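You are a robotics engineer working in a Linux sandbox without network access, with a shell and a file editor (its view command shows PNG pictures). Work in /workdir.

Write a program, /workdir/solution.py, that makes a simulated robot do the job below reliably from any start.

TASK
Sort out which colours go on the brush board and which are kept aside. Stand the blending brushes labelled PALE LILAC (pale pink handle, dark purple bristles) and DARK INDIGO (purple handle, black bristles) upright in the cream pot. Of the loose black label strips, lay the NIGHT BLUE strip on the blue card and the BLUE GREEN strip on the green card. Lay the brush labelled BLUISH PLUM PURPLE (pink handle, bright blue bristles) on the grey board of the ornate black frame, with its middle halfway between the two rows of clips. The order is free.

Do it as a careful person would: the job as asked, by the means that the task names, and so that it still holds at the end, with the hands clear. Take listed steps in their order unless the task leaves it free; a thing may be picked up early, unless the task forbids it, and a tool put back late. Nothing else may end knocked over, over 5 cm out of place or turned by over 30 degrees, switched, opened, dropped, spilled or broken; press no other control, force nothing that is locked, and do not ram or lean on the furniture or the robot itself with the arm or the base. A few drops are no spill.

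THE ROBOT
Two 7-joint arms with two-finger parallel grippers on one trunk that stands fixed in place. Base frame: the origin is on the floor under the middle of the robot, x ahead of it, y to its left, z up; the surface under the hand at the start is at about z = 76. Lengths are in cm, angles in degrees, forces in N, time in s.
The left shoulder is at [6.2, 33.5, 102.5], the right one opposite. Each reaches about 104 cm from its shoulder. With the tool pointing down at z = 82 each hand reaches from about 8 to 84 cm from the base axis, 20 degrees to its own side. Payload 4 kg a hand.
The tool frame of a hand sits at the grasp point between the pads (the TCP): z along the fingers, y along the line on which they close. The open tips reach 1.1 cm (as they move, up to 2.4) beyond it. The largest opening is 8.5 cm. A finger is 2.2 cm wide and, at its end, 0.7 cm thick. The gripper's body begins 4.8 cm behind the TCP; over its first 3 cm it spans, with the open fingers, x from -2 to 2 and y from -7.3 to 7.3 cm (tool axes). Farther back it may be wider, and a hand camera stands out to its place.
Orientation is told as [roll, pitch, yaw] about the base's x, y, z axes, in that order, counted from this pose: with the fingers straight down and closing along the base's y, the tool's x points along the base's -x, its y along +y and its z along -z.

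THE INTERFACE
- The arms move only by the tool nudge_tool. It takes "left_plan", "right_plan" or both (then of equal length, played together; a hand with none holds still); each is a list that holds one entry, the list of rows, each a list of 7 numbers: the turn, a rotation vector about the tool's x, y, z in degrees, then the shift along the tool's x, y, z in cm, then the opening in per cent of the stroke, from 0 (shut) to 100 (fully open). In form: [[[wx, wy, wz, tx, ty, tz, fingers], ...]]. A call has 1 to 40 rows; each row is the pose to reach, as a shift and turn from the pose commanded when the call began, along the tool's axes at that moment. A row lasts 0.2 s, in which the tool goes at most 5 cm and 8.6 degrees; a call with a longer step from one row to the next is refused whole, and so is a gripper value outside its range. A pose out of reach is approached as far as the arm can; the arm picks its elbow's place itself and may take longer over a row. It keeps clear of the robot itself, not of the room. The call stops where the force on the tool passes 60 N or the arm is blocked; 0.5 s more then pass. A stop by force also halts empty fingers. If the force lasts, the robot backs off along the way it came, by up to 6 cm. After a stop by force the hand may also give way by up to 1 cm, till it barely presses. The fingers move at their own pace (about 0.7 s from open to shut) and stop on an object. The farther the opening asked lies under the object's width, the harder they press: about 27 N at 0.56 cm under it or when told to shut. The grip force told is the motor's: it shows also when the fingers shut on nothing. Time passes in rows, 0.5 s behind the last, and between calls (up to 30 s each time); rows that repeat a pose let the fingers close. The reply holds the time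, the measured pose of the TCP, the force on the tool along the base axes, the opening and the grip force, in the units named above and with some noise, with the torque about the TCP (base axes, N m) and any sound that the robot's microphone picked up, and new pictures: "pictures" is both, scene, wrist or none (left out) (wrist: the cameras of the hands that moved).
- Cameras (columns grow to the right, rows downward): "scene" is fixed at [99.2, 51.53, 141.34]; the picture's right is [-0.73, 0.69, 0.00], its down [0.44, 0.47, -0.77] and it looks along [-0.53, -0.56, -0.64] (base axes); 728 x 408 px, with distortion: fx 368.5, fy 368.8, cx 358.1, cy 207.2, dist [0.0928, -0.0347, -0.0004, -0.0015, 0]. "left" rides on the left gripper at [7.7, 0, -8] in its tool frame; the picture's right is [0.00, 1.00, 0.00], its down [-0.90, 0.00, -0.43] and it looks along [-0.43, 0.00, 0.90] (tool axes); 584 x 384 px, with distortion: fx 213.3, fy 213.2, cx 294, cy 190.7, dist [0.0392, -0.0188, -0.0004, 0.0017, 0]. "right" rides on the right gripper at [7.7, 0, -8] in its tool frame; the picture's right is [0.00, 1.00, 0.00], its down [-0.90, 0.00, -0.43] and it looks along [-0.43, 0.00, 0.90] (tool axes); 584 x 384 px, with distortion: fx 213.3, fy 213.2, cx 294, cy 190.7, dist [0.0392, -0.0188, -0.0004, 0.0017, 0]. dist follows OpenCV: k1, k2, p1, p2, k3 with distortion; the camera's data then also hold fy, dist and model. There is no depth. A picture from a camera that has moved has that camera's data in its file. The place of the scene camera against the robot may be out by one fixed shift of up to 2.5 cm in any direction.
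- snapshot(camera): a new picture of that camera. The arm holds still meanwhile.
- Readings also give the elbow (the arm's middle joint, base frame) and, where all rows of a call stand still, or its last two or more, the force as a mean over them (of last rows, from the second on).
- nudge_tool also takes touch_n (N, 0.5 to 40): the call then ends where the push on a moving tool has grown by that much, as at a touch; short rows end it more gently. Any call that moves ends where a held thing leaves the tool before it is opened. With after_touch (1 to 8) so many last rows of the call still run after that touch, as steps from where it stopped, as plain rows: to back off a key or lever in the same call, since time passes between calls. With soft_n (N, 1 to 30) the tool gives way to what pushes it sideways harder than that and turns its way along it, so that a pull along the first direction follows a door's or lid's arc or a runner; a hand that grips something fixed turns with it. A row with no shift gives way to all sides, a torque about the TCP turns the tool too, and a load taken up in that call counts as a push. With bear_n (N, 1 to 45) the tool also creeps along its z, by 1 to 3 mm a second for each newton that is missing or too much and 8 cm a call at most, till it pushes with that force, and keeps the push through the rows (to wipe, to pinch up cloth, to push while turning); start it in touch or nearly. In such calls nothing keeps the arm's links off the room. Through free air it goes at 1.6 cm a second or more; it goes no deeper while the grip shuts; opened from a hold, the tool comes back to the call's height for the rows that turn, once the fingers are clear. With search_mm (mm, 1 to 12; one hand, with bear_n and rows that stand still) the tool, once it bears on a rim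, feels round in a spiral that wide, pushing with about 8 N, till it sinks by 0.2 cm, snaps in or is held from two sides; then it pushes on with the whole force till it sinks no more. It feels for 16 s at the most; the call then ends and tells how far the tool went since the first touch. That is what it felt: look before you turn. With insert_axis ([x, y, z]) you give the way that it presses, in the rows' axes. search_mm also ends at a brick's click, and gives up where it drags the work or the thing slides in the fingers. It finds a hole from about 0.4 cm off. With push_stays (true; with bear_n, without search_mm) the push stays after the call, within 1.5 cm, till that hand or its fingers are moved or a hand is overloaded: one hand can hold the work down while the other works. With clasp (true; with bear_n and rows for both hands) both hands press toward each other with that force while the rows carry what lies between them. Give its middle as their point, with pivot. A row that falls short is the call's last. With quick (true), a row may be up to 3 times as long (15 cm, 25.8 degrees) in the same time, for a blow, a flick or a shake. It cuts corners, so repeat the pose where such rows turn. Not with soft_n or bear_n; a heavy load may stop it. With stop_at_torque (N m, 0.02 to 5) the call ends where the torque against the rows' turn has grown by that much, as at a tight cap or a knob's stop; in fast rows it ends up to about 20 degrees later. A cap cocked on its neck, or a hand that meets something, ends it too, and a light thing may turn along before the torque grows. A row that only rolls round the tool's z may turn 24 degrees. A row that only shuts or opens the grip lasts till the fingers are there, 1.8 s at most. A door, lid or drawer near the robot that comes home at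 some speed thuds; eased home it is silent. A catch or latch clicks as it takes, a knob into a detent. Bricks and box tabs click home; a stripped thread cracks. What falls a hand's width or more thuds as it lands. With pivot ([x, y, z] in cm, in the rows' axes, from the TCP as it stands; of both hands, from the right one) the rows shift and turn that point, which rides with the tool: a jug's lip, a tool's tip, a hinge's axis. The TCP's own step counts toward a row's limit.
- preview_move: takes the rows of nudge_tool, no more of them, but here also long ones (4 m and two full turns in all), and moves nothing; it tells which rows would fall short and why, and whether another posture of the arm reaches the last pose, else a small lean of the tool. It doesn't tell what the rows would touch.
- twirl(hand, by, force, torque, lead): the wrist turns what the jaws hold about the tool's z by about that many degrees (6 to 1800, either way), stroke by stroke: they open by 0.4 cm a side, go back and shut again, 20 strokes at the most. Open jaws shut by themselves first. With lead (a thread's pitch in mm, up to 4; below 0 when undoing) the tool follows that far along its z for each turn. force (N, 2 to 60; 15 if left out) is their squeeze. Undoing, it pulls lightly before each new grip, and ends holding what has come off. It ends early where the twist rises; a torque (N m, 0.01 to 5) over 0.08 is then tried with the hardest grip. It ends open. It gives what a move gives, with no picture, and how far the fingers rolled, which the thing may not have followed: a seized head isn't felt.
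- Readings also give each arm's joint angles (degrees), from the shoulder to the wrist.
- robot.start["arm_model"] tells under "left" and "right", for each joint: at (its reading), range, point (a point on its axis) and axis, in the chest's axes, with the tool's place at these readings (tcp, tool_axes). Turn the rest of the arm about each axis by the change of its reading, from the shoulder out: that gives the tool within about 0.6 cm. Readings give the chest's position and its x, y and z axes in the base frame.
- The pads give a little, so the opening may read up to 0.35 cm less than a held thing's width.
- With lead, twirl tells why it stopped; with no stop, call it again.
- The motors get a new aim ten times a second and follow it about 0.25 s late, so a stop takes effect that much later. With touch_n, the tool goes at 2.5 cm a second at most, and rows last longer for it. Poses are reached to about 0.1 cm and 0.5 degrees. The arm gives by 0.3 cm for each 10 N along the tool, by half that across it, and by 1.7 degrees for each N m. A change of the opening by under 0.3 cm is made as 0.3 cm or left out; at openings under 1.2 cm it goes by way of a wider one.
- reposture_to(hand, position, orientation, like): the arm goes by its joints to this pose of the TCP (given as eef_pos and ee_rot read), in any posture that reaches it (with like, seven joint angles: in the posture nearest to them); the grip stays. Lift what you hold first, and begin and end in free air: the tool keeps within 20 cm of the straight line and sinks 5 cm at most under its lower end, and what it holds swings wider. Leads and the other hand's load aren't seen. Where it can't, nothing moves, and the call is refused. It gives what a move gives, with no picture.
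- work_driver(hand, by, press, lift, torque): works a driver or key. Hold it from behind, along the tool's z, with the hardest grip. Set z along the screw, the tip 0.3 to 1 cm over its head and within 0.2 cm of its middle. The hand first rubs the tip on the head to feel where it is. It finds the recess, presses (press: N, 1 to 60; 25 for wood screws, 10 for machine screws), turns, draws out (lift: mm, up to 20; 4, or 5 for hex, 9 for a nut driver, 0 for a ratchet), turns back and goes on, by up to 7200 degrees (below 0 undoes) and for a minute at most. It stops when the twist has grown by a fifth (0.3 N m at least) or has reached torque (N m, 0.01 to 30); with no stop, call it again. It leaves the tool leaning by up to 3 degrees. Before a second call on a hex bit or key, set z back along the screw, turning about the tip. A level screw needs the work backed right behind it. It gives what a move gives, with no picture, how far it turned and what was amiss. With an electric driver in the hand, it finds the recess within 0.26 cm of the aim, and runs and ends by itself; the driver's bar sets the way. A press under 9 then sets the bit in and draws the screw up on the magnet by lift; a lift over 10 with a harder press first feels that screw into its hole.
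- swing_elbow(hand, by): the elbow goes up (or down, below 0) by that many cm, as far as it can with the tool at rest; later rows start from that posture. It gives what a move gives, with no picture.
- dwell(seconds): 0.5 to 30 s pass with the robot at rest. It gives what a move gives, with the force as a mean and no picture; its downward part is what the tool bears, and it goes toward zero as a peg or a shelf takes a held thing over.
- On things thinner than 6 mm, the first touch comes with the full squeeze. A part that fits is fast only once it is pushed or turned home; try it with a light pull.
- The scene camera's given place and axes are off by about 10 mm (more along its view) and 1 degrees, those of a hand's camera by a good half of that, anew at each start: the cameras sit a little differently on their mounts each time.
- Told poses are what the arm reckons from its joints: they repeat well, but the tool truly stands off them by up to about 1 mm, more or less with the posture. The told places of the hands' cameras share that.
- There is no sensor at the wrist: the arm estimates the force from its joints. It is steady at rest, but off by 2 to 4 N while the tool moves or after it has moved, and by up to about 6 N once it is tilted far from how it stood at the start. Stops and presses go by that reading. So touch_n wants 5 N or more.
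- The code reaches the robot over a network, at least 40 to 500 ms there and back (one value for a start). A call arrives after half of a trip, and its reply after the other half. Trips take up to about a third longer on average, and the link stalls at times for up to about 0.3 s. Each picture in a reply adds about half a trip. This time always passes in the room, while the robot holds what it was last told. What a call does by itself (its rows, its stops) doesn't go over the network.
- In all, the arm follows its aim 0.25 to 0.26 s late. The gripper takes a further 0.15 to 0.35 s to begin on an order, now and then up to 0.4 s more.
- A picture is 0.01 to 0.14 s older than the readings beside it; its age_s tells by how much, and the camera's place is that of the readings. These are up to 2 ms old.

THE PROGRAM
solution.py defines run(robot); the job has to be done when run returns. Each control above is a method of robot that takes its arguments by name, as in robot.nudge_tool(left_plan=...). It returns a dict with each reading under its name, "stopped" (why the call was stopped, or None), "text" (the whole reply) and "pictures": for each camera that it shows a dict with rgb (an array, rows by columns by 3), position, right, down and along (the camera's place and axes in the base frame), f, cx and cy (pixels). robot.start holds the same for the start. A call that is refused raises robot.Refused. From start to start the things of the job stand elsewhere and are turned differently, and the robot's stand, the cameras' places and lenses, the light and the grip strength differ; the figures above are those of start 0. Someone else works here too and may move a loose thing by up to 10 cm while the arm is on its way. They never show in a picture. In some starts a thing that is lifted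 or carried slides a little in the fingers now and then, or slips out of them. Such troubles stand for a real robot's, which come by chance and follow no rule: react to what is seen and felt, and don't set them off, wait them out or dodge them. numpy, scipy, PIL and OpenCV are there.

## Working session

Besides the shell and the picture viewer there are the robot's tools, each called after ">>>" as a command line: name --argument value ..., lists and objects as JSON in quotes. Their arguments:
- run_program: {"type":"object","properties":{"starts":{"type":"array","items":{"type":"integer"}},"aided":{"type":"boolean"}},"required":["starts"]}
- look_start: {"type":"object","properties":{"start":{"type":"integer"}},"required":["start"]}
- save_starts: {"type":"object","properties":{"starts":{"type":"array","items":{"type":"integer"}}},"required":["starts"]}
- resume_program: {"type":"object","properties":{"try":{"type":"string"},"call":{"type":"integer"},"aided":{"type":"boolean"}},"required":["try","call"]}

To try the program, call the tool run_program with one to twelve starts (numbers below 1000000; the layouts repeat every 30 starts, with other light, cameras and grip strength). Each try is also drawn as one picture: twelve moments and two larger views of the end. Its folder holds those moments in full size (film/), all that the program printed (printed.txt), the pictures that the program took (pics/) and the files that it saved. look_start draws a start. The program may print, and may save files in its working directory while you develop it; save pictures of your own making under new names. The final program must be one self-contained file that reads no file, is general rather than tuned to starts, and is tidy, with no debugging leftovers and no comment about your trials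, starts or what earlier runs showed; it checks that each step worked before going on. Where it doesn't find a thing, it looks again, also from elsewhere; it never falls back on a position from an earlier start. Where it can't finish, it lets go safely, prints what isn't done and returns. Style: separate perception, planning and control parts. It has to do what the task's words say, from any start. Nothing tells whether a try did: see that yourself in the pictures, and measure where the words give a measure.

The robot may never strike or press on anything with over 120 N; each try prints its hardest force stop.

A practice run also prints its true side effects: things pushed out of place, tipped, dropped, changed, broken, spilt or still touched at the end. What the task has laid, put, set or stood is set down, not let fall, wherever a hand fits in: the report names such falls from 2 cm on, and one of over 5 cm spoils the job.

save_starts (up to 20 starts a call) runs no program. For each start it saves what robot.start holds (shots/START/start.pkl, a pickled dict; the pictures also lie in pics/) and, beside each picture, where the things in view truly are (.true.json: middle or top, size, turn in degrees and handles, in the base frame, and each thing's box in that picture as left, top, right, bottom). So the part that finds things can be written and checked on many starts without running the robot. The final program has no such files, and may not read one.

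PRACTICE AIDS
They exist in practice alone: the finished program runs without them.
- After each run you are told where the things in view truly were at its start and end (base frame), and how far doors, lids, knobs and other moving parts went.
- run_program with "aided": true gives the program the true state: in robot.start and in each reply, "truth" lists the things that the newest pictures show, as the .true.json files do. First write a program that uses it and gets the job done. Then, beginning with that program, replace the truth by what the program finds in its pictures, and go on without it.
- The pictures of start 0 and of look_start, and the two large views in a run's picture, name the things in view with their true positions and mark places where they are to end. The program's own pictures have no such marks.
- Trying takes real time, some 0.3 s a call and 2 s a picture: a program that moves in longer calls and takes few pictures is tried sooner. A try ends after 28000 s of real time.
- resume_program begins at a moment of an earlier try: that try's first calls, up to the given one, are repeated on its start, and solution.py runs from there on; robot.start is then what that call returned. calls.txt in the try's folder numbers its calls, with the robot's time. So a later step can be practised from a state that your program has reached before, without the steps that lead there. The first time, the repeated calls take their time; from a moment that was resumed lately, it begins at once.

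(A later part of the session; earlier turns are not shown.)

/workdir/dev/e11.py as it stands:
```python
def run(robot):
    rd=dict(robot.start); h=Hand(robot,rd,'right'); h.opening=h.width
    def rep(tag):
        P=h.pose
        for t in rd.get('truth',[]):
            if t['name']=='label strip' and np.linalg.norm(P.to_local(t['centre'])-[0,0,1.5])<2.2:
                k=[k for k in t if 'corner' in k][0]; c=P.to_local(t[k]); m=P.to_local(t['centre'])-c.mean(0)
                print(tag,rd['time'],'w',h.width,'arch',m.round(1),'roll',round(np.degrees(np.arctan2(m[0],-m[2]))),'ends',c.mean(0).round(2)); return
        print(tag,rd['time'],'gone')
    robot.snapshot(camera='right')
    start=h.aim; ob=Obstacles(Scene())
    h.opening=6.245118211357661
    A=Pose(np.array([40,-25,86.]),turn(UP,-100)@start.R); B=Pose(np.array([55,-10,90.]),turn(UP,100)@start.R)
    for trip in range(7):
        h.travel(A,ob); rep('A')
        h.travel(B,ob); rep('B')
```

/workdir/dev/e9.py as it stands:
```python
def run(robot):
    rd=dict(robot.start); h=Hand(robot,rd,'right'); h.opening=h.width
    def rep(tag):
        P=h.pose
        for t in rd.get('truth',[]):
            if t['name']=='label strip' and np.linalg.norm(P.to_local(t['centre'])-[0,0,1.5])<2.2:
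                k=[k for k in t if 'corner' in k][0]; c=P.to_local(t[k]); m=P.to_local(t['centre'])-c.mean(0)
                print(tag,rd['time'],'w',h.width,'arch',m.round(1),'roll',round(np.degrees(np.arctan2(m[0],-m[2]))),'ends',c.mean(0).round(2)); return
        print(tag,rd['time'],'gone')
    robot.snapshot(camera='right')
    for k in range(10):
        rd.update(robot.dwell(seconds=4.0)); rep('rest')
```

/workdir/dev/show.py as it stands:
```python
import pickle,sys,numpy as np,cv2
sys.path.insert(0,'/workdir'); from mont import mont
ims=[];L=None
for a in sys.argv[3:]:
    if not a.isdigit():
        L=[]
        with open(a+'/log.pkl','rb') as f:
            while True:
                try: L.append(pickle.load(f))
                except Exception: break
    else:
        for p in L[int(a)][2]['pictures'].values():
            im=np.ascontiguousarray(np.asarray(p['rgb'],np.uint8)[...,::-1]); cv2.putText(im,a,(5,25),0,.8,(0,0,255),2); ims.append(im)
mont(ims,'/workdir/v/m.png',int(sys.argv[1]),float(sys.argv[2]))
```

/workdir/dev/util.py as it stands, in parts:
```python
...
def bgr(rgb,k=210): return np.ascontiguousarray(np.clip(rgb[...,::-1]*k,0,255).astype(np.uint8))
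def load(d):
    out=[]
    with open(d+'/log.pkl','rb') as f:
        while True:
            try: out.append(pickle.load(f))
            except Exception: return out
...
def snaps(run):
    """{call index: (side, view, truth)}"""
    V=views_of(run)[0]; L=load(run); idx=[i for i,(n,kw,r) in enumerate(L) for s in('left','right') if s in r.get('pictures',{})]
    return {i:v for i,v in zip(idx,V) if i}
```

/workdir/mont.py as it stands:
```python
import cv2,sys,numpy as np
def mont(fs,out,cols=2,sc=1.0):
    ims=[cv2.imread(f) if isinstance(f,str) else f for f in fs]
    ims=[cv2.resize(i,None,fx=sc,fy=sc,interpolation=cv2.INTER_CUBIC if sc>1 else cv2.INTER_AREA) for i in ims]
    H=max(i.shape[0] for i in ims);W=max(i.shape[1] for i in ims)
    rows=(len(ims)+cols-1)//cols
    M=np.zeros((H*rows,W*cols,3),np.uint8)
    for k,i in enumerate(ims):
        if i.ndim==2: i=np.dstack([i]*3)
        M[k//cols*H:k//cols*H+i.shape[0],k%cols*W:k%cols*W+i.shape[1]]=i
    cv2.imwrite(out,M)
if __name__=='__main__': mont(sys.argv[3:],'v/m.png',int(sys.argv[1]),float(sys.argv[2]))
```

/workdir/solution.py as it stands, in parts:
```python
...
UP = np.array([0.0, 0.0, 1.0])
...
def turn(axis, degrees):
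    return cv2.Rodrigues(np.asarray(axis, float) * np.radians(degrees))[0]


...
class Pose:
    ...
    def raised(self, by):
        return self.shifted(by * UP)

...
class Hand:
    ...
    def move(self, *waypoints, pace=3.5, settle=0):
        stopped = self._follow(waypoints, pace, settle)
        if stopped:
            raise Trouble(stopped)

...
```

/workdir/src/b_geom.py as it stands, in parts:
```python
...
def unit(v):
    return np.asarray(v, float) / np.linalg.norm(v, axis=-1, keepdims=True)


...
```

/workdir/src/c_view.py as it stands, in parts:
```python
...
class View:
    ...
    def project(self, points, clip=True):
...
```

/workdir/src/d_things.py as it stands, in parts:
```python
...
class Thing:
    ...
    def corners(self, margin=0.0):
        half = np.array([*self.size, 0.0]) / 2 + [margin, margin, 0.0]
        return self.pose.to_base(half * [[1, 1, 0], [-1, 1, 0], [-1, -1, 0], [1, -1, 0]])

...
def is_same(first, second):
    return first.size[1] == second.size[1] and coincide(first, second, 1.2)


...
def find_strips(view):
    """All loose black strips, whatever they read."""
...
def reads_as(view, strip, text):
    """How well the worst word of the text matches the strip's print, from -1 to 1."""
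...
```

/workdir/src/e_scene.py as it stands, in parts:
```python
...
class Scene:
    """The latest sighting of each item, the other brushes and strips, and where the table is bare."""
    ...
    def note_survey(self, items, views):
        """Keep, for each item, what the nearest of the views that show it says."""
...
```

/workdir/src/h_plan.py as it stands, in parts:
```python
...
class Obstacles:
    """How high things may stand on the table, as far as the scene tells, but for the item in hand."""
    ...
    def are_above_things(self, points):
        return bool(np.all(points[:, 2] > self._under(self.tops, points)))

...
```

>>> resume_program --try "018_start8" --call 120 --aided true

```text
start 8: the program ran to its end; ended at 347 s after 45 calls; force stops 0; side effects: label night is still touched; picture: runs/021_start8/film.png
truly, at the start (base frame, cm): blending brush middle [62.5, 7.1, 77.2], turned 9.0 degrees; brush pot middle [32.1, 14.6, 81.0], turned -46.0 degrees; blending brush middle [62.2, -7.9, 77.2], turned 4.0 degrees; label strip middle [65.8, -23.6, 76.1], its own corners [[66.3, -20.3, 76.3], [64.5, -26.6, 76.3], [65.3, -26.9, 76.3], [67.1, -20.6, 76.3]], 100% lying open; blank card middle [33.0, -1.0, 76.0], turned -68.0 degrees; label strip middle [61.2, -20.6, 76.1], its own corners [[59.1, -17.5, 76.1], [62.5, -24.2, 76.1], [63.3, -23.7, 76.1], [59.9, -17.1, 76.1]], 100% lying open; blank card middle [35.7, -29.9, 76.0], turned -97.0 degrees; blending brush middle [62.6, -2.3, 77.2], turned 1.0 degrees; board middle top [79.5, 29.0, 76.9], turned -90.0 degrees; label strip middle [49.2, -18.7, 76.0], its own corners [[49.5, -15.0, 76.1], [48.0, -22.2, 76.1], [48.9, -22.4, 76.1], [50.4, -15.2, 76.1]], 100%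 lying open; label strip middle [52.4, -20.2, 76.1], its own corners [[51.5, -16.8, 76.2], [52.4, -23.7, 76.2], [53.3, -23.6, 76.2], [52.4, -16.7, 76.2]], 100% lying open; label strip middle [55.2, -19.1, 76.1], its own corners [[55.3, -15.6, 76.2], [54.2, -22.5, 76.3], [55.1, -22.6, 76.3], [56.2, -15.7, 76.2]], 100% lying open; loose clip tongue middle [55.7, -31.7, 77.1], turned to -0.0 degrees (shut 0.0, open 28.0); loose clip tongue middle [53.0, -34.8, 77.1], turned to -0.0 degrees (shut 0.0, open 28.0); adhesive clip middle [55.7, -31.8, 76.5], turned -78.0 degrees; adhesive clip middle [53.1, -34.8, 76.5], turned -10.0 degrees
truly, at the end (base frame, cm): blending brush middle [62.5, 7.1, 77.2], turned 9.0 degrees; brush pot middle [32.1, 14.6, 81.0], turned -46.0 degrees; blending brush middle [62.2, -7.9, 77.2], turned 4.0 degrees; label strip middle [55.1, -9.3, 89.3], its own corners [[52.0, -9.9, 89.4], [58.1, -10.2, 89.5], [58.1, -10.0, 88.7], [52.0, -9.6, 88.5]], 64% lying open; blank card middle [33.0, -1.0, 76.0], turned -68.0 degrees; label strip middle [61.2, -20.6, 76.1], its own corners [[59.1, -17.5, 76.1], [62.5, -24.2, 76.1], [63.3, -23.7, 76.1], [59.9, -17.1, 76.1]], 100% lying open; blank card middle [35.7, -29.9, 76.0], turned -97.0 degrees; blending brush middle [77.8, 28.7, 78.1], turned 89.0 degrees; board middle top [79.5, 29.0, 76.9], turned -90.0 degrees; label strip middle [51.0, -5.0, 76.0], its own corners [[49.7, -1.5, 76.1], [51.5, -8.8, 76.1], [52.3, -8.5, 76.1], [50.5, -1.3, 76.1]], 100% lying open; label strip middle [55.2, -19.1, 76.1], its own corners [[55.3, -15.6, 76.2], [54.2, -22.5, 76.3], [55.1, -22.6, 76.3], [56.2, -15.7, 76.2]], 100% lying open; blending brush middle [62.9, -5.3, 77.2], turned 5.0 degrees; blending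 brush middle [64.4, -10.3, 77.2], turned 7.0 degrees; label strip middle [49.2, -18.7, 76.0], its own corners [[49.5, -15.0, 76.1], [48.0, -22.2, 76.1], [48.9, -22.4, 76.1], [50.4, -15.2, 76.1]], 100% lying open; label strip middle [52.4, -20.2, 76.1], its own corners [[51.5, -16.8, 76.2], [52.4, -23.7, 76.2], [53.3, -23.6, 76.2], [52.4, -16.7, 76.2]], 100% lying open; blending brush middle [62.8, 0.6, 77.2], turned -1.0 degrees
truly, parts that move: loose clip tongue turns from 0 (shut) to 28 (open) degrees: -0 at the start, -0 to -0 on the way, -0 at the end; loose clip tongue turns from 0 (shut) to 28 (open) degrees: -0 at the start, -0 to -0 on the way, -0 at the end; loose clip tongue turns from 0 (shut) to 28 (open) degrees: -0 at the start, -0 to -0 on the way, -0 at the end; fifth lower clip tongue turns from 0 (shut) to 28 (open) degrees: -0 at the start, -0 to -0 on the way, -0 at the end; fourth lower clip tongue turns from 0 (shut) to 28 (open) degrees: -0 at the start, -0 to -0 on the way, -0 at the end; third lower clip tongue turns from 0 (shut) to 28 (open) degrees: -0 at the start, -0 to -0 on the way, -0 at the end; second lower clip tongue turns from 0 (shut) to 28 (open) degrees: -0 at the start, -0 to -0 on the way, -0 at the end; first lower clip tongue turns from 0 (shut) to 28 (open) degrees: -0 at the start, -0 to -0 on the way, -0 at the end
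A 241.1 w 6.24 arch [ 0.   0.  -0.7] roll 2 ends [-0.16  0.06  1.48]
B 249.0 w 6.24 arch [ 0.2 -0.  -0.6] roll 16 ends [-0.2  -0.03  1.37]
A 256.9 w 6.24 arch [ 0.2 -0.  -0.6] roll 17 ends [-0.09  0.1   1.33]
B 264.9 w 6.24 arch [ 0.3 -0.  -0.6] roll 27 ends [-0.17 -0.04  1.26]
A 273.8 w 6.24 arch [ 0.4 -0.  -0.5] roll 36 ends [-0.03  0.11  1.18]
B 281.7 w 6.24 arch [ 0.4 -0.  -0.4] roll 42 ends [-0.07 -0.09  1.15]
A 289.6 w 6.24 arch [ 0.5 -0.  -0.5] roll 44 ends [0.02 0.08 1.14]
B 298.5 w 6.24 arch [ 0.5 -0.1 -0.4] roll 55 ends [-0.04 -0.07  1.12]
A 306.4 w 6.24 arch [ 0.5  0.  -0.4] roll 55 ends [0.05 0.08 1.07]
B 314.3 w 6.24 arch [ 0.6 -0.1 -0.3] roll 62 ends [ 0.   -0.02  1.06]
A 323.1 w 6.24 arch [ 0.6 -0.  -0.3] roll 62 ends [0.14 0.09 1.1 ]
B 331.1 w 6.24 arch [ 0.6 -0.1 -0.3] roll 65 ends [ 0.06 -0.05  1.06]
A 339.1 w 6.24 arch [ 0.6  0.1 -0.2] roll 69 ends [0.15 0.05 1.08]
B 347.0 w 6.24 arch [ 0.6 -0.  -0.2] roll 75 ends [ 0.14 -0.02  1.05]
```

```bash
cd /workdir && python3 - <<'EOF'
s=open('dev/e9.py').read().split("    for k in range(10)")[0]
s=s.replace("'ends',c.mean(0).round(2))","'ends',c.mean(0).round(2),'skew',(c[c[:,1]>0].mean(0)-c[c[:,1]<0].mean(0)).round(2))")
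s+='''    start=h.aim; h.opening=73.4*.085
    A=Pose(np.array([36,-12,82.]),start.R)
    for trip in range(4):
        h.move(A); rep('A')
        h.move(start); rep('B')
    for trip in range(3):
        h.move(Pose(start.p,turn(UP,-100)@start.R)); rep('turn')
        h.move(start); rep('back')
    for trip in range(3):
        h.move(start.raised(9)); rep('up')
        h.move(start); rep('down')
'''
open('dev/e11.py','w').write(s)
EOF
cat src/[a-m]*.py dev/e11.py > solution.py
```

```text
(no output)
```

>>> resume_program --try "018_start25" --call 113 --aided true

```text
start 25: the program ran to its end; ended at 296 s after 21 calls; force stops 0; side effects: label night is still touched; picture: runs/022_start25/film.png
truly, at the start (base frame, cm): blending brush middle [62.5, -2.9, 77.2], turned 9.0 degrees; brush pot middle [36.0, 5.2, 81.0], turned 126.0 degrees; blending brush middle [62.2, -17.9, 77.2], turned 4.0 degrees; label strip middle [65.8, -33.6, 76.1], its own corners [[66.3, -30.3, 76.3], [64.5, -36.6, 76.3], [65.3, -36.9, 76.3], [67.1, -30.6, 76.3]], 100% lying open; blank card middle [36.0, -7.0, 76.0], turned -90.0 degrees; label strip middle [61.2, -30.6, 76.1], its own corners [[59.1, -27.5, 76.1], [62.5, -34.1, 76.1], [63.3, -33.7, 76.1], [59.9, -27.1, 76.1]], 100% lying open; blank card middle [27.8, -26.1, 76.0], turned 50.0 degrees; blending brush middle [62.6, -12.3, 77.2], turned 1.0 degrees; board middle top [79.5, 19.0, 76.9], turned -90.0 degrees; label strip middle [49.2, -28.7, 76.0], its own corners [[49.5, -25.0, 76.1], [48.0, -32.2, 76.1], [48.9, -32.4, 76.1], [50.4, -25.2, 76.1]], 100% lying open; label strip middle [51.0, -15.0, 76.0], its own corners [[49.7, -11.5, 76.1], [51.5, -18.7, 76.1], [52.3, -18.5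, 76.1], [50.5, -11.3, 76.1]], 100% lying open; label strip middle [52.4, -30.2, 76.1], its own corners [[51.5, -26.8, 76.2], [52.4, -33.7, 76.2], [53.3, -33.6, 76.2], [52.4, -26.7, 76.2]], 100% lying open; label strip middle [55.2, -29.1, 76.1], its own corners [[55.3, -25.6, 76.2], [54.2, -32.5, 76.3], [55.1, -32.6, 76.3], [56.2, -25.7, 76.2]], 100% lying open; loose clip tongue middle [55.7, -41.7, 77.1], turned to -0.0 degrees (shut 0.0, open 28.0); loose clip tongue middle [53.0, -44.8, 77.1], turned to -0.0 degrees (shut 0.0, open 28.0); adhesive clip middle [55.7, -41.8, 76.5], turned -78.0 degrees
truly, at the end (base frame, cm): blending brush middle [62.5, -2.9, 77.2], turned 9.0 degrees; brush pot middle [36.0, 5.2, 81.0], turned 126.0 degrees; blending brush middle [62.2, -17.9, 77.2], turned 4.0 degrees; label strip middle [65.5, -33.7, 81.1], its own corners [[66.1, -30.7, 80.3], [64.4, -36.5, 80.2], [65.3, -36.7, 80.5], [66.9, -30.9, 80.6]], 100% lying open; blank card middle [36.0, -7.0, 76.0], turned -90.0 degrees; label strip middle [61.2, -30.6, 76.1], its own corners [[59.1, -27.5, 76.1], [62.5, -34.1, 76.1], [63.3, -33.7, 76.1], [59.9, -27.1, 76.1]], 100% lying open; blank card middle [27.8, -26.1, 76.0], turned 50.0 degrees; blending brush middle [77.7, 18.9, 78.1], turned -90.0 degrees; board middle top [79.5, 19.0, 76.9], turned -90.0 degrees; label strip middle [55.2, -29.1, 76.1], its own corners [[55.3, -25.6, 76.2], [54.2, -32.5, 76.3], [55.1, -32.6, 76.3], [56.2, -25.7, 76.2]], 100% lying open; loose clip tongue middle [55.7, -41.7, 77.1], turned to -0.0 degrees (shut 0.0, open 28.0); adhesive clip middle [55.7, -41.8, 76.5], turned -78.0 degrees; backing paper middle [55.7, -41.8, 76.4], turned -78.0 degrees; next key middle [68.3, -47.8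, 80.2], slid to -0.0 (shut 0.0, open 0.3); blending brush middle [64.4, -20.3, 77.2], turned 7.0 degrees; label strip middle [52.4, -30.2, 76.1], its own corners [[51.5, -26.8, 76.2], [52.4, -33.7, 76.2], [53.3, -33.6, 76.2], [52.4, -26.7, 76.2]], 100% lying open
truly, parts that move: loose clip tongue turns from 0 (shut) to 28 (open) degrees: -0 at the start, -0 to -0 on the way, -0 at the end; loose clip tongue turns from 0 (shut) to 28 (open) degrees: -0 at the start, -0 to -0 on the way, -0 at the end; next key slides from 0 (shut) to 3 (open) mm: -0 at the start, -0 to -0 on the way, -0 at the end; loose clip tongue turns from 0 (shut) to 28 (open) degrees: -0 at the start, -0 to -0 on the way, -0 at the end; loose clip tongue turns from 0 (shut) to 28 (open) degrees: -0 at the start, -0 to -0 on the way, -0 at the end
A 246.9 w 6.16 arch [-0.  -0.  -0.7] roll -3 ends [0.03 0.   1.49] skew [-0.    5.98 -0.11]
B 249.8 w 6.16 arch [-0.   0.  -0.7] roll -3 ends [0.   0.   1.49] skew [ 0.04  5.97 -0.19]
A 252.8 w 6.16 arch [-0.  -0.  -0.6] roll -2 ends [ 0.01 -0.01  1.48] skew [-0.07  5.95 -0.11]
B 255.7 w 6.16 arch [ 0.  -0.1 -0.7] roll 1 ends [-0.    0.01  1.48] skew [-0.03  5.93 -0.14]
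A 258.6 w 6.16 arch [-0.   0.  -0.7] roll -2 ends [-0.01 -0.01  1.5 ] skew [-0.01  5.98 -0.11]
B 261.6 w 6.16 arch [ 0.  -0.  -0.8] roll 3 ends [-0.01  0.    1.47] skew [ 0.04  5.97 -0.08]
A 264.5 w 6.16 arch [ 0.  -0.1 -0.8] roll 2 ends [ 0.02 -0.01  1.52] skew [ 0.02  5.92 -0.1 ]
B 267.4 w 6.16 arch [ 0.1  0.  -0.7] roll 5 ends [ 0.01 -0.    1.49] skew [ 0.04  5.97 -0.18]
turn 270.8 w 6.16 arch [ 0.  -0.  -0.7] roll 4 ends [ 0.02 -0.02  1.44] skew [-0.34  5.94 -0.17]
back 274.2 w 6.16 arch [ 0.   0.  -0.7] roll 3 ends [ 0.02 -0.01  1.41] skew [-0.01  5.93 -0.12]
turn 277.5 w 6.16 arch [ 0.2 -0.  -0.7] roll 14 ends [0.01 0.02 1.39] skew [-0.33  5.99 -0.17]
back 280.8 w 6.16 arch [ 0.1 -0.1 -0.8] roll 8 ends [ 0.04 -0.    1.39] skew [-0.    5.98 -0.13]
turn 284.2 w 6.16 arch [ 0.2  0.  -0.7] roll 17 ends [0.01 0.02 1.36] skew [-0.27  5.9  -0.16]
back 287.6 w 6.16 arch [ 0.2  0.  -0.7] roll 14 ends [0.03 0.01 1.33] skew [-0.    5.98 -0.15]
up 289.0 w 6.16 arch [ 0.2 -0.1 -0.7] roll 16 ends [0.03 0.01 1.38] skew [ 0.02  5.98 -0.1 ]
down 290.3 w 6.16 arch [ 0.2  0.  -0.7] roll 15 ends [0.05 0.02 1.35] skew [ 0.02  5.98 -0.15]
up 291.8 w 6.16 arch [ 0.2  0.  -0.7] roll 14 ends [ 0.06 -0.    1.36] skew [ 0.02  5.98 -0.15]
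down 293.1 w 6.16 arch [ 0.2  0.  -0.7] roll 13 ends [0.04 0.02 1.35] skew [-0.04  6.   -0.11]
up 294.6 w 6.16 arch [ 0.3 -0.  -0.7] roll 21 ends [0.03 0.   1.33] skew [-0.04  5.95 -0.1 ]
down 295.9 w 6.16 arch [ 0.2  0.  -0.7] roll 19 ends [ 0.02 -0.01  1.38] skew [ 0.01  5.98 -0.11]
```

```bash
cd /workdir && sed -n 905,922p /tmp/l25.txt | cut -c1-150; python3 dev/show.py 3 1.0 runs/018_start25 $(awk '$2=="snap" && $1>895 && $1<925 {print $1}' /tmp/l25.txt | tail -6) && echo ok
```

```text
904 preview every row is in reach
905 nudge r 1733.8 [52.97, -58.35, 81.09] [   0  -10 -100] F -0.3 w 8.51 [-17  44   9  90   5  44 100] 
906 nudge r 1735.0 [53.09, -58.43, 80.98] [   0  -10 -100] F 0.1 w 8.51 [-18  44   9  89   5  45 100] 
907 snap right
908 preview every row is in reach
909 nudge r 1742.1 [64.55, -47.36, 80.81] [  0 -20 120] F 1.3 w 8.51 [-11  67  29  44 -37  92 -27] 
910 snap right
911 preview every row is in reach
912 nudge r 1748.8 [78.98, -62.29, 82.18] [   2   40 -138] F 9.1 w 8.51 [-35  74   5  30 -46  70  91] 
913 nudge r 1749.9 [78.95, -62.32, 82.12] [   2   39 -138] F 15.6 w 8.51 [-35  74   5  30 -46  70  91] 
914 nudge r 1751.1 [78.96, -62.29, 82.2] [   2   39 -139] F 22.0 w 8.51 [-35  75   5  29 -46  71  90] 
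915 preview every row is in reach
916 nudge r 1753.8 [82.34, -62.55, 82.59] [   3   39 -139] F 27.1 w 8.49 [-34  85   6   5 -44  78  78] 
917 nudge r 1755.3 [79.22, -61.59, 81.16] [  -1   39 -138] F 20.4 w 8.51 [-35  81   6  16 -46  79  86] 
918 nudge r 1757.1 [80.44, -62.1, 82.01] [   3   41 -139] F 2.5 w 8.51 [-35  76   4  29 -47  68  90] stops so far: 1 stopped in row 3 (right hand): th
919 preview every row is in reach
920 nudge r 1763.7 [38.46, -31.35, 94.29] [  2  22 -18] F -0.7 w 8.51 [-11  25 -10 100  -4  76 165] stops so far: 1
921 nudge r 1765.0 [39.08, -30.38, 92.71] [  0  20 -20] F 0.5 w 8.51 [ -8  25 -10 102  -3  72 160] stops so far: 1
ok
```

View /workdir/v/m.png

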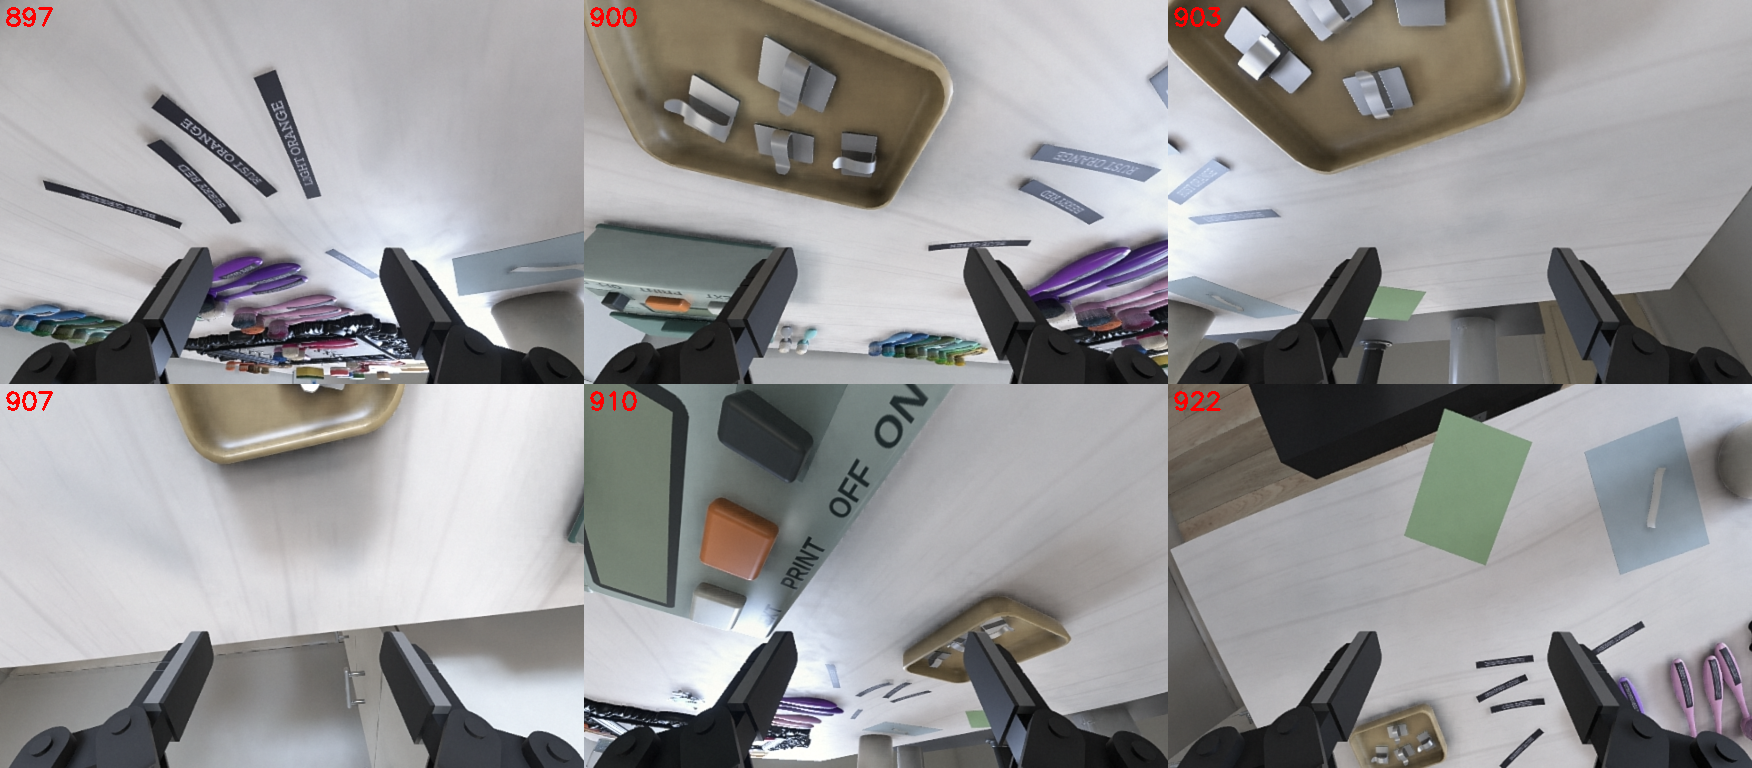

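```bash
cd /workdir && python3 - <<'EOF'
exec(open('dev/util.py').read())
seen={}
for run in ['runs/018_start25','runs/013_start0']:
  for n,kw,r in load(run)[:900]:
    for t in r.get('truth',[]):
        k=(t['name'],tuple(np.round(t.get('centre',t.get('top')))))
        if k not in seen and not any(w in t['name'] for w in('strip','brush','clip','card')): seen[k]=t; print({a:b for a,b in t.items() if a in('name','centre','size','top','top_z','yaw')})
EOF
```

```text
{'name': 'board middle', 'top': [79.5, 19.0, 76.9], 'size': [23.0, 8.0], 'yaw': -90.0}
{'name': 'ornate picture frame', 'centre': [76.1, 19.0, 76.9], 'size': [38.1, 54.3, 2.0], 'yaw': -90.0}
{'name': 'backing paper', 'centre': [75.4, -12.5, 77.0], 'size': [1.6, 2.4, 0.0], 'yaw': -178.0}
{'name': 'backing paper', 'centre': [55.7, -41.8, 76.4], 'size': [1.6, 2.4, 0.0], 'yaw': -78.0}
{'name': 'next key', 'centre': [68.3, -47.8, 80.2]}
{'name': 'label tape cassette', 'centre': [75.8, -49.0, 78.4], 'size': [5.0, 4.0, 1.6], 'yaw': -90.0}
{'name': 'label printer lid', 'centre': [76.1, -51.5, 80.3]}
{'name': 'label printer', 'centre': [73.0, -51.4, 78.0], 'size': [12.2, 14.0, 4.0], 'yaw': -90.0}
{'name': 'print key', 'centre': [68.3, -51.5, 80.2]}
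{'name': 'backing paper', 'centre': [76.5, -14.7, 77.0], 'size': [1.6, 2.4, 0.0], 'yaw': -49.0}
{'name': 'backing paper', 'centre': [80.7, 48.4, 76.1], 'top_z': 76.3}
{'name': 'label printer power switch', 'centre': [68.3, -54.6, 80.3]}
{'name': 'name sticker', 'centre': [85.6, -56.7, 76.1], 'size': [5.0, 0.9, 0.0], 'yaw': -92.0}
{'name': 'sticker backing sheet', 'centre': [86.5, -56.5, 76.0], 'size': [7.0, 4.0, 0.0], 'yaw': -90.0}
{'name': 'name sticker', 'centre': [87.4, -56.5, 76.1], 'size': [5.0, 0.9, 0.0], 'yaw': -88.0}
{'name': 'backing paper', 'centre': [80.9, 50.9, 76.1], 'top_z': 76.2}
{'name': 'backing paper', 'centre': [84.3, 46.8, 76.0], 'top_z': 76.1}
{'name': 'backing paper', 'centre': [83.2, 49.1, 76.1], 'top_z': 76.4}
{'name': 'backing paper', 'centre': [77.3, -12.1, 76.0], 'top_z': 76.0}
{'name': 'backing paper', 'centre': [77.3, -13.0, 76.0], 'size': [1.6, 2.4, 0.0], 'yaw': 1.0}
{'name': 'backing paper', 'centre': [56.2, -45.1, 76.4], 'size': [1.6, 2.4, 0.0], 'yaw': 5.0}
{'name': 'backing paper', 'centre': [53.1, -44.8, 76.4], 'size': [1.6, 2.4, 0.0], 'yaw': -10.0}
{'name': 'label printer power switch', 'centre': [69.7, -54.3, 80.3]}
{'name': 'print key', 'centre': [69.5, -51.2, 80.2]}
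{'name': 'next key', 'centre': [69.2, -47.5, 80.2]}
{'name': 'label printer', 'centre': [74.2, -50.7, 78.0], 'size': [12.2, 14.0, 4.0], 'yaw': -85.0}
{'name': 'label printer lid', 'centre': [77.2, -50.6, 80.3]}
{'name': 'print key', 'centre': [69.4, -51.2, 80.2]}
{'name': 'label tape cassette', 'centre': [76.7, -48.1, 78.4], 'size': [5.0, 4.0, 1.6], 'yaw': -86.0}
{'name': 'backing paper', 'centre': [55.6, -48.0, 76.4], 'size': [1.6, 2.4, 0.0], 'yaw': -110.0}
```

```bash
cd /workdir && cat > dev/ev_map.py <<'EOF'
exec(open('/workdir/dev/util.py').read())
ims=[]
for run in sys.argv[1:]:
    S=snaps(run); V=[v for i,(s,v,T) in sorted(S.items())][:10]
    sc=Scene(); sc.note_survey({*STEPS,*STEPS.values()},V); ob=Obstacles(sc)
    print(run,[i.name for i in {*STEPS,*STEPS.values()} if i not in sc.things])
    for s in sc.unread:
        print('  ',s.middle[:2].round(1),round(s.size[0],1),round(s.score,2),'views',sum(any(is_same(s,o) for o in find_strips(v)) for v in V),'free',ob.are_above_things(s.corners(.5)))
    im=np.uint8(np.dstack([(ob.tops-76)*35,(ob.tops-76)*35,sc.bare*120])); ims.append(im)
mont(ims,'v/m.png',4,1.2)
EOF
OMP_NUM_THREADS=1 python3 dev/ev_map.py runs/018_start{8,11,20,25}
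```

```text
runs/018_start8 ['BLUE GREEN', 'NIGHT BLUE']
   [ 49.4 -18.8] 7.2 0.3 views 7 free True
   [ 52.6 -20.3] 6.9 0.27 views 7 free True
   [ 55.4 -19.2] 7.0 0.27 views 7 free True
   [ 61.4 -20.7] 7.5 0.24 views 7 free True
   [ 66.  -23.7] 6.5 0.24 views 7 free True
   [ 55.4 -30.6] 7.1 0.14 views 2 free False
   [51.1 -5.1] 7.5 0.38 views 6 free False
   [75.2 -3.1] 5.6 0.1 views 1 free False
   [63.8 52.4] 6.3 0.08 views 1 free True
runs/018_start11 ['BLUE GREEN', 'NIGHT BLUE']
   [ 54.1 -23.8] 7.2 0.27 views 7 free True
   [ 57.4 -25.3] 6.9 0.27 views 7 free True
   [ 55.9 -10.1] 7.4 0.26 views 7 free False
   [ 60.1 -24.2] 7.0 0.24 views 7 free True
   [ 66.1 -25.7] 7.4 0.24 views 6 free True
   [ 70.7 -28.7] 6.6 0.21 views 3 free True
   [59.5  9.8] 8.8 0.14 views 1 free False
   [ 60.3 -35.8] 7.1 0.14 views 2 free False
   [80.1 -8.1] 5.9 0.11 views 3 free True
   [ 78.5 -40.6] 9.0 0.1 views 1 free False
runs/018_start20 ['BLUE GREEN', 'NIGHT BLUE']
   [ 49.1 -23.7] 7.2 0.36 views 7 free True
   [ 52.3 -25.2] 6.9 0.33 views 7 free True
   [ 50.9 -10.1] 7.4 0.32 views 5 free True
   [ 55.1 -24.1] 6.9 0.3 views 7 free True
   [ 61.1 -25.7] 7.4 0.28 views 6 free True
   [ 65.7 -28.6] 6.5 0.25 views 5 free True
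   [ 55.  -35.5] 7.1 0.14 views 2 free False
   [54.5  9.9] 8.8 0.15 views 1 free False
   [74.9 -8.2] 5.9 0.11 views 2 free True
runs/018_start25 ['BLUE GREEN', 'NIGHT BLUE']
   [ 49.2 -28.8] 7.2 0.36 views 5 free True
   [ 51.  -15.1] 7.5 0.34 views 7 free False
   [ 52.4 -30.4] 6.9 0.32 views 4 free True
   [ 55.2 -29.2] 7.0 0.32 views 6 free True
   [ 61.2 -30.8] 7.4 0.31 views 4 free True
   [ 65.7 -33.7] 6.6 0.27 views 4 free True
   [ 55.3 -40.9] 7.0 0.16 views 1 free False
   [ 74.8 -13.2] 5.9 0.11 views 2 free True
   [ 57.3 -46.2] 9.4 0.1 views 1 free True
   [64.2 42.2] 6.7 0.11 views 3 free True
```

View /workdir/v/m.png

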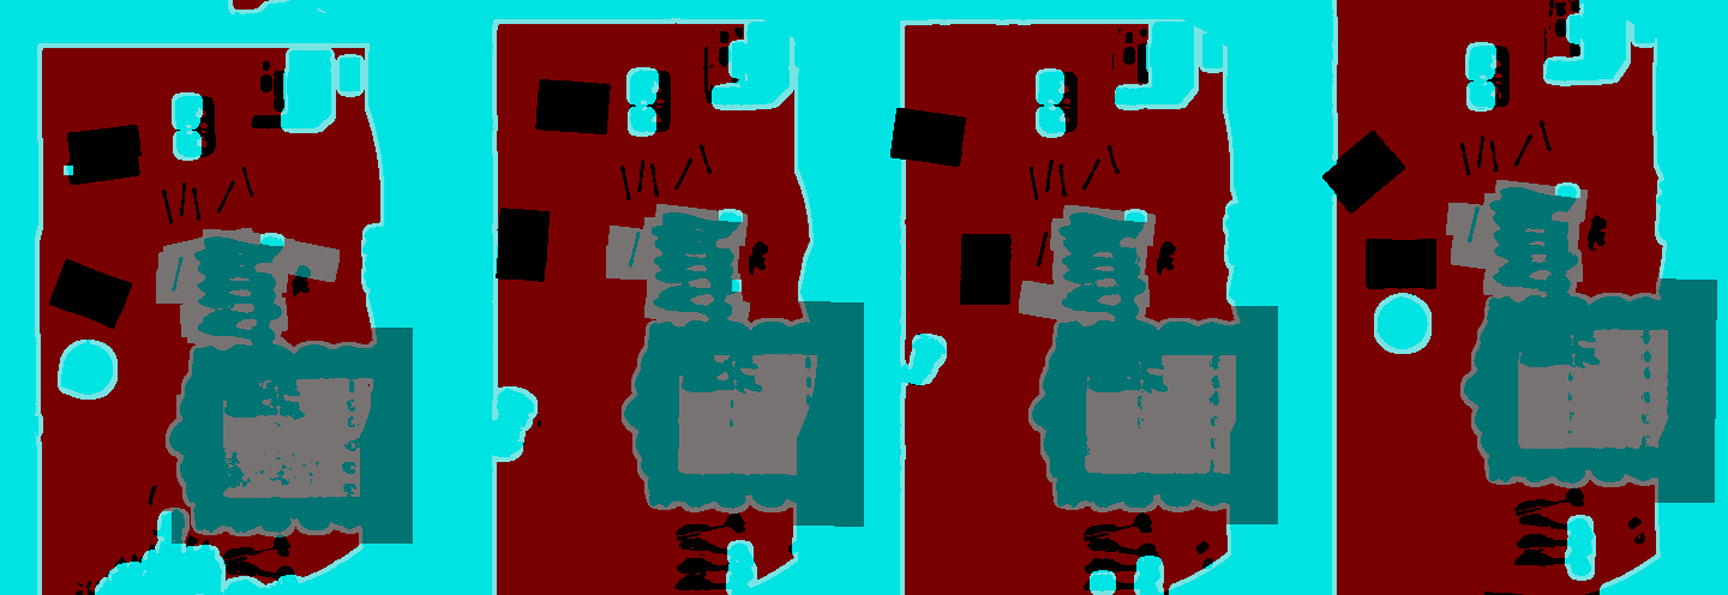

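```bash
cd /workdir && cat dev/ev_read.py; OMP_NUM_THREADS=1 python3 dev/ev_read.py runs/018_start{8,11,20} runs/013_start0 2>&1 | tail -40 | cut -c1-220
```

```text
exec(open('/workdir/dev/util.py').read())
NAMES={(65.8,-33.6):'NIGHT',(61.2,-30.6):'BLUEG',(49.2,-28.7):'LIGHT',(52.4,-30.2):'RUST',(55.2,-29.1):'BERRY',(51,-15):'BRIGHT'}
D=[]
for run in sys.argv[1:]:
    V,T=views_of(run); off=np.array(T[0]['centre'])-[62.5,-2.9,77.2]
    for i,(s,v,_) in enumerate(V):
        for x in find_strips(v):
            n=[n for k,n in NAMES.items() if ground_distance(x.middle-off,k)<1]; d=v.camera.to_local(x.middle)[2]
            if d<34: D.append((n[0] if n else 'other',d,v,x,run[-2:],i))
def report():
  for lo,hi in((0,15),(15,21),(21,27),(27,34)):
    print(lo,hi)
    for text,n in(('NIGHT BLUE','NIGHT'),('BLUE GREEN','BLUEG')):
        R=[(reads_as(v,x,text),m) for m,d,v,x,*_ in D if lo<=d<hi]
        print('  ',n,'pos',np.round(sorted(r for r,m in R if m==n),2)[:12],'neg',[(round(r,2),m) for r,m in sorted(R)[::-1] if m!=n][:4])
report()
0 15
   NIGHT pos [0.44 0.49 0.52 0.53 0.69 0.72 0.72 0.72 0.73 0.73 0.73 0.73] neg [(0.48, 'BLUEG'), (0.47, 'BLUEG'), (0.46, 'BLUEG'), (0.46, 'BLUEG')]
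   BLUEG pos [0.7  0.73 0.73 0.73 0.74 0.74 0.74 0.75 0.75 0.75 0.75 0.76] neg [(0.47, 'NIGHT'), (0.46, 'RUST'), (0.46, 'RUST'), (0.45, 'RUST')]
15 21
   NIGHT pos [0.59 0.63 0.68 0.69 0.7  0.71 0.71 0.72 0.75 0.76 0.77 0.77] neg [(0.73, 'other'), (0.68, 'other'), (0.55, 'BLUEG'), (0.52, 'BLUEG')]
   BLUEG pos [0.57 0.62 0.62 0.63 0.7  0.75 0.76 0.76 0.77 0.77 0.77 0.78] neg [(0.64, 'other'), (0.61, 'other'), (0.59, 'NIGHT'), (0.57, 'NIGHT')]
21 27
   NIGHT pos [] neg [(0.74, 'other'), (0.64, 'other'), (0.63, 'other'), (0.61, 'other')]
   BLUEG pos [] neg [(0.81, 'other'), (0.8, 'other'), (0.69, 'other'), (0.69, 'other')]
27 34
   NIGHT pos [0.66 0.69 0.69 0.73] neg [(0.79, 'other'), (0.76, 'other'), (0.75, 'other'), (0.74, 'BLUEG')]
   BLUEG pos [0.48 0.48 0.55 0.6  0.65 0.66] neg [(0.75, 'other'), (0.74, 'other'), (0.74, 'NIGHT'), (0.74, 'other')]
```

```bash
cd /workdir && cat > /tmp/r2.py <<'EOF'
import sys
exec(open('/workdir/dev/ev_read.py').read().split('def report')[0])
ims=[]
for m,d,v,x,run,i in D:
    if d<15 and m in('NIGHT','BLUEG'):
        r=reads_as(v,x,{'NIGHT':'NIGHT BLUE','BLUEG':'BLUE GREEN'}[m])
        if r<.68:
            print(m,run,i,round(d,1),round(r,2),x.size,round(x.score,2),unit(v.camera.p-x.middle)[2].round(2))
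            im=bgr(v.rgb); cv2.polylines(im,[v.project(x.corners(.5)).astype(np.int32)],True,(0,0,255)); ims.append(im)
mont(ims,'/workdir/v/m.png',3,1)
EOF
OMP_NUM_THREADS=1 python3 /tmp/r2.py runs/018_start{8,11,20} runs/013_start0 runs/014_start{8,20} runs/012_start{3,4,6,7,9}
```

```text
NIGHT t8 21 12.4 0.49 (np.float64(6.904142980896526), 0.9) 0.72 0.63
NIGHT t8 23 11.2 0.44 (np.float64(7.05075297147405), 0.9) 0.67 0.62
NIGHT 20 22 12.1 0.53 (np.float64(6.857069587537692), 0.9) 0.7 0.66
NIGHT t0 25 12.7 0.52 (np.float64(6.76919812576471), 0.9) 0.69 0.66
NIGHT t8 23 12.3 0.51 (np.float64(6.9271177655442475), 0.9) 0.69 0.63
NIGHT t8 26 14.5 0.49 (np.float64(7.08278010705539), 0.9) 0.64 0.6
NIGHT t8 29 12.9 0.5 (np.float64(7.023538130478874), 0.9) 0.69 0.62
NIGHT t4 13 11.8 0.64 (np.float64(6.585391370965519), 0.9) 0.62 0.79
NIGHT t4 14 11.5 0.61 (np.float64(6.614296952052948), 0.9) 0.62 0.73
NIGHT t7 13 13.2 0.65 (np.float64(6.84132460468561), 0.9) 0.55 0.78
NIGHT t9 13 13.3 0.65 (np.float64(6.76234029250166), 0.9) 0.67 0.75
NIGHT t9 14 13.1 0.58 (np.float64(6.810446558025092), 0.9) 0.69 0.69
```

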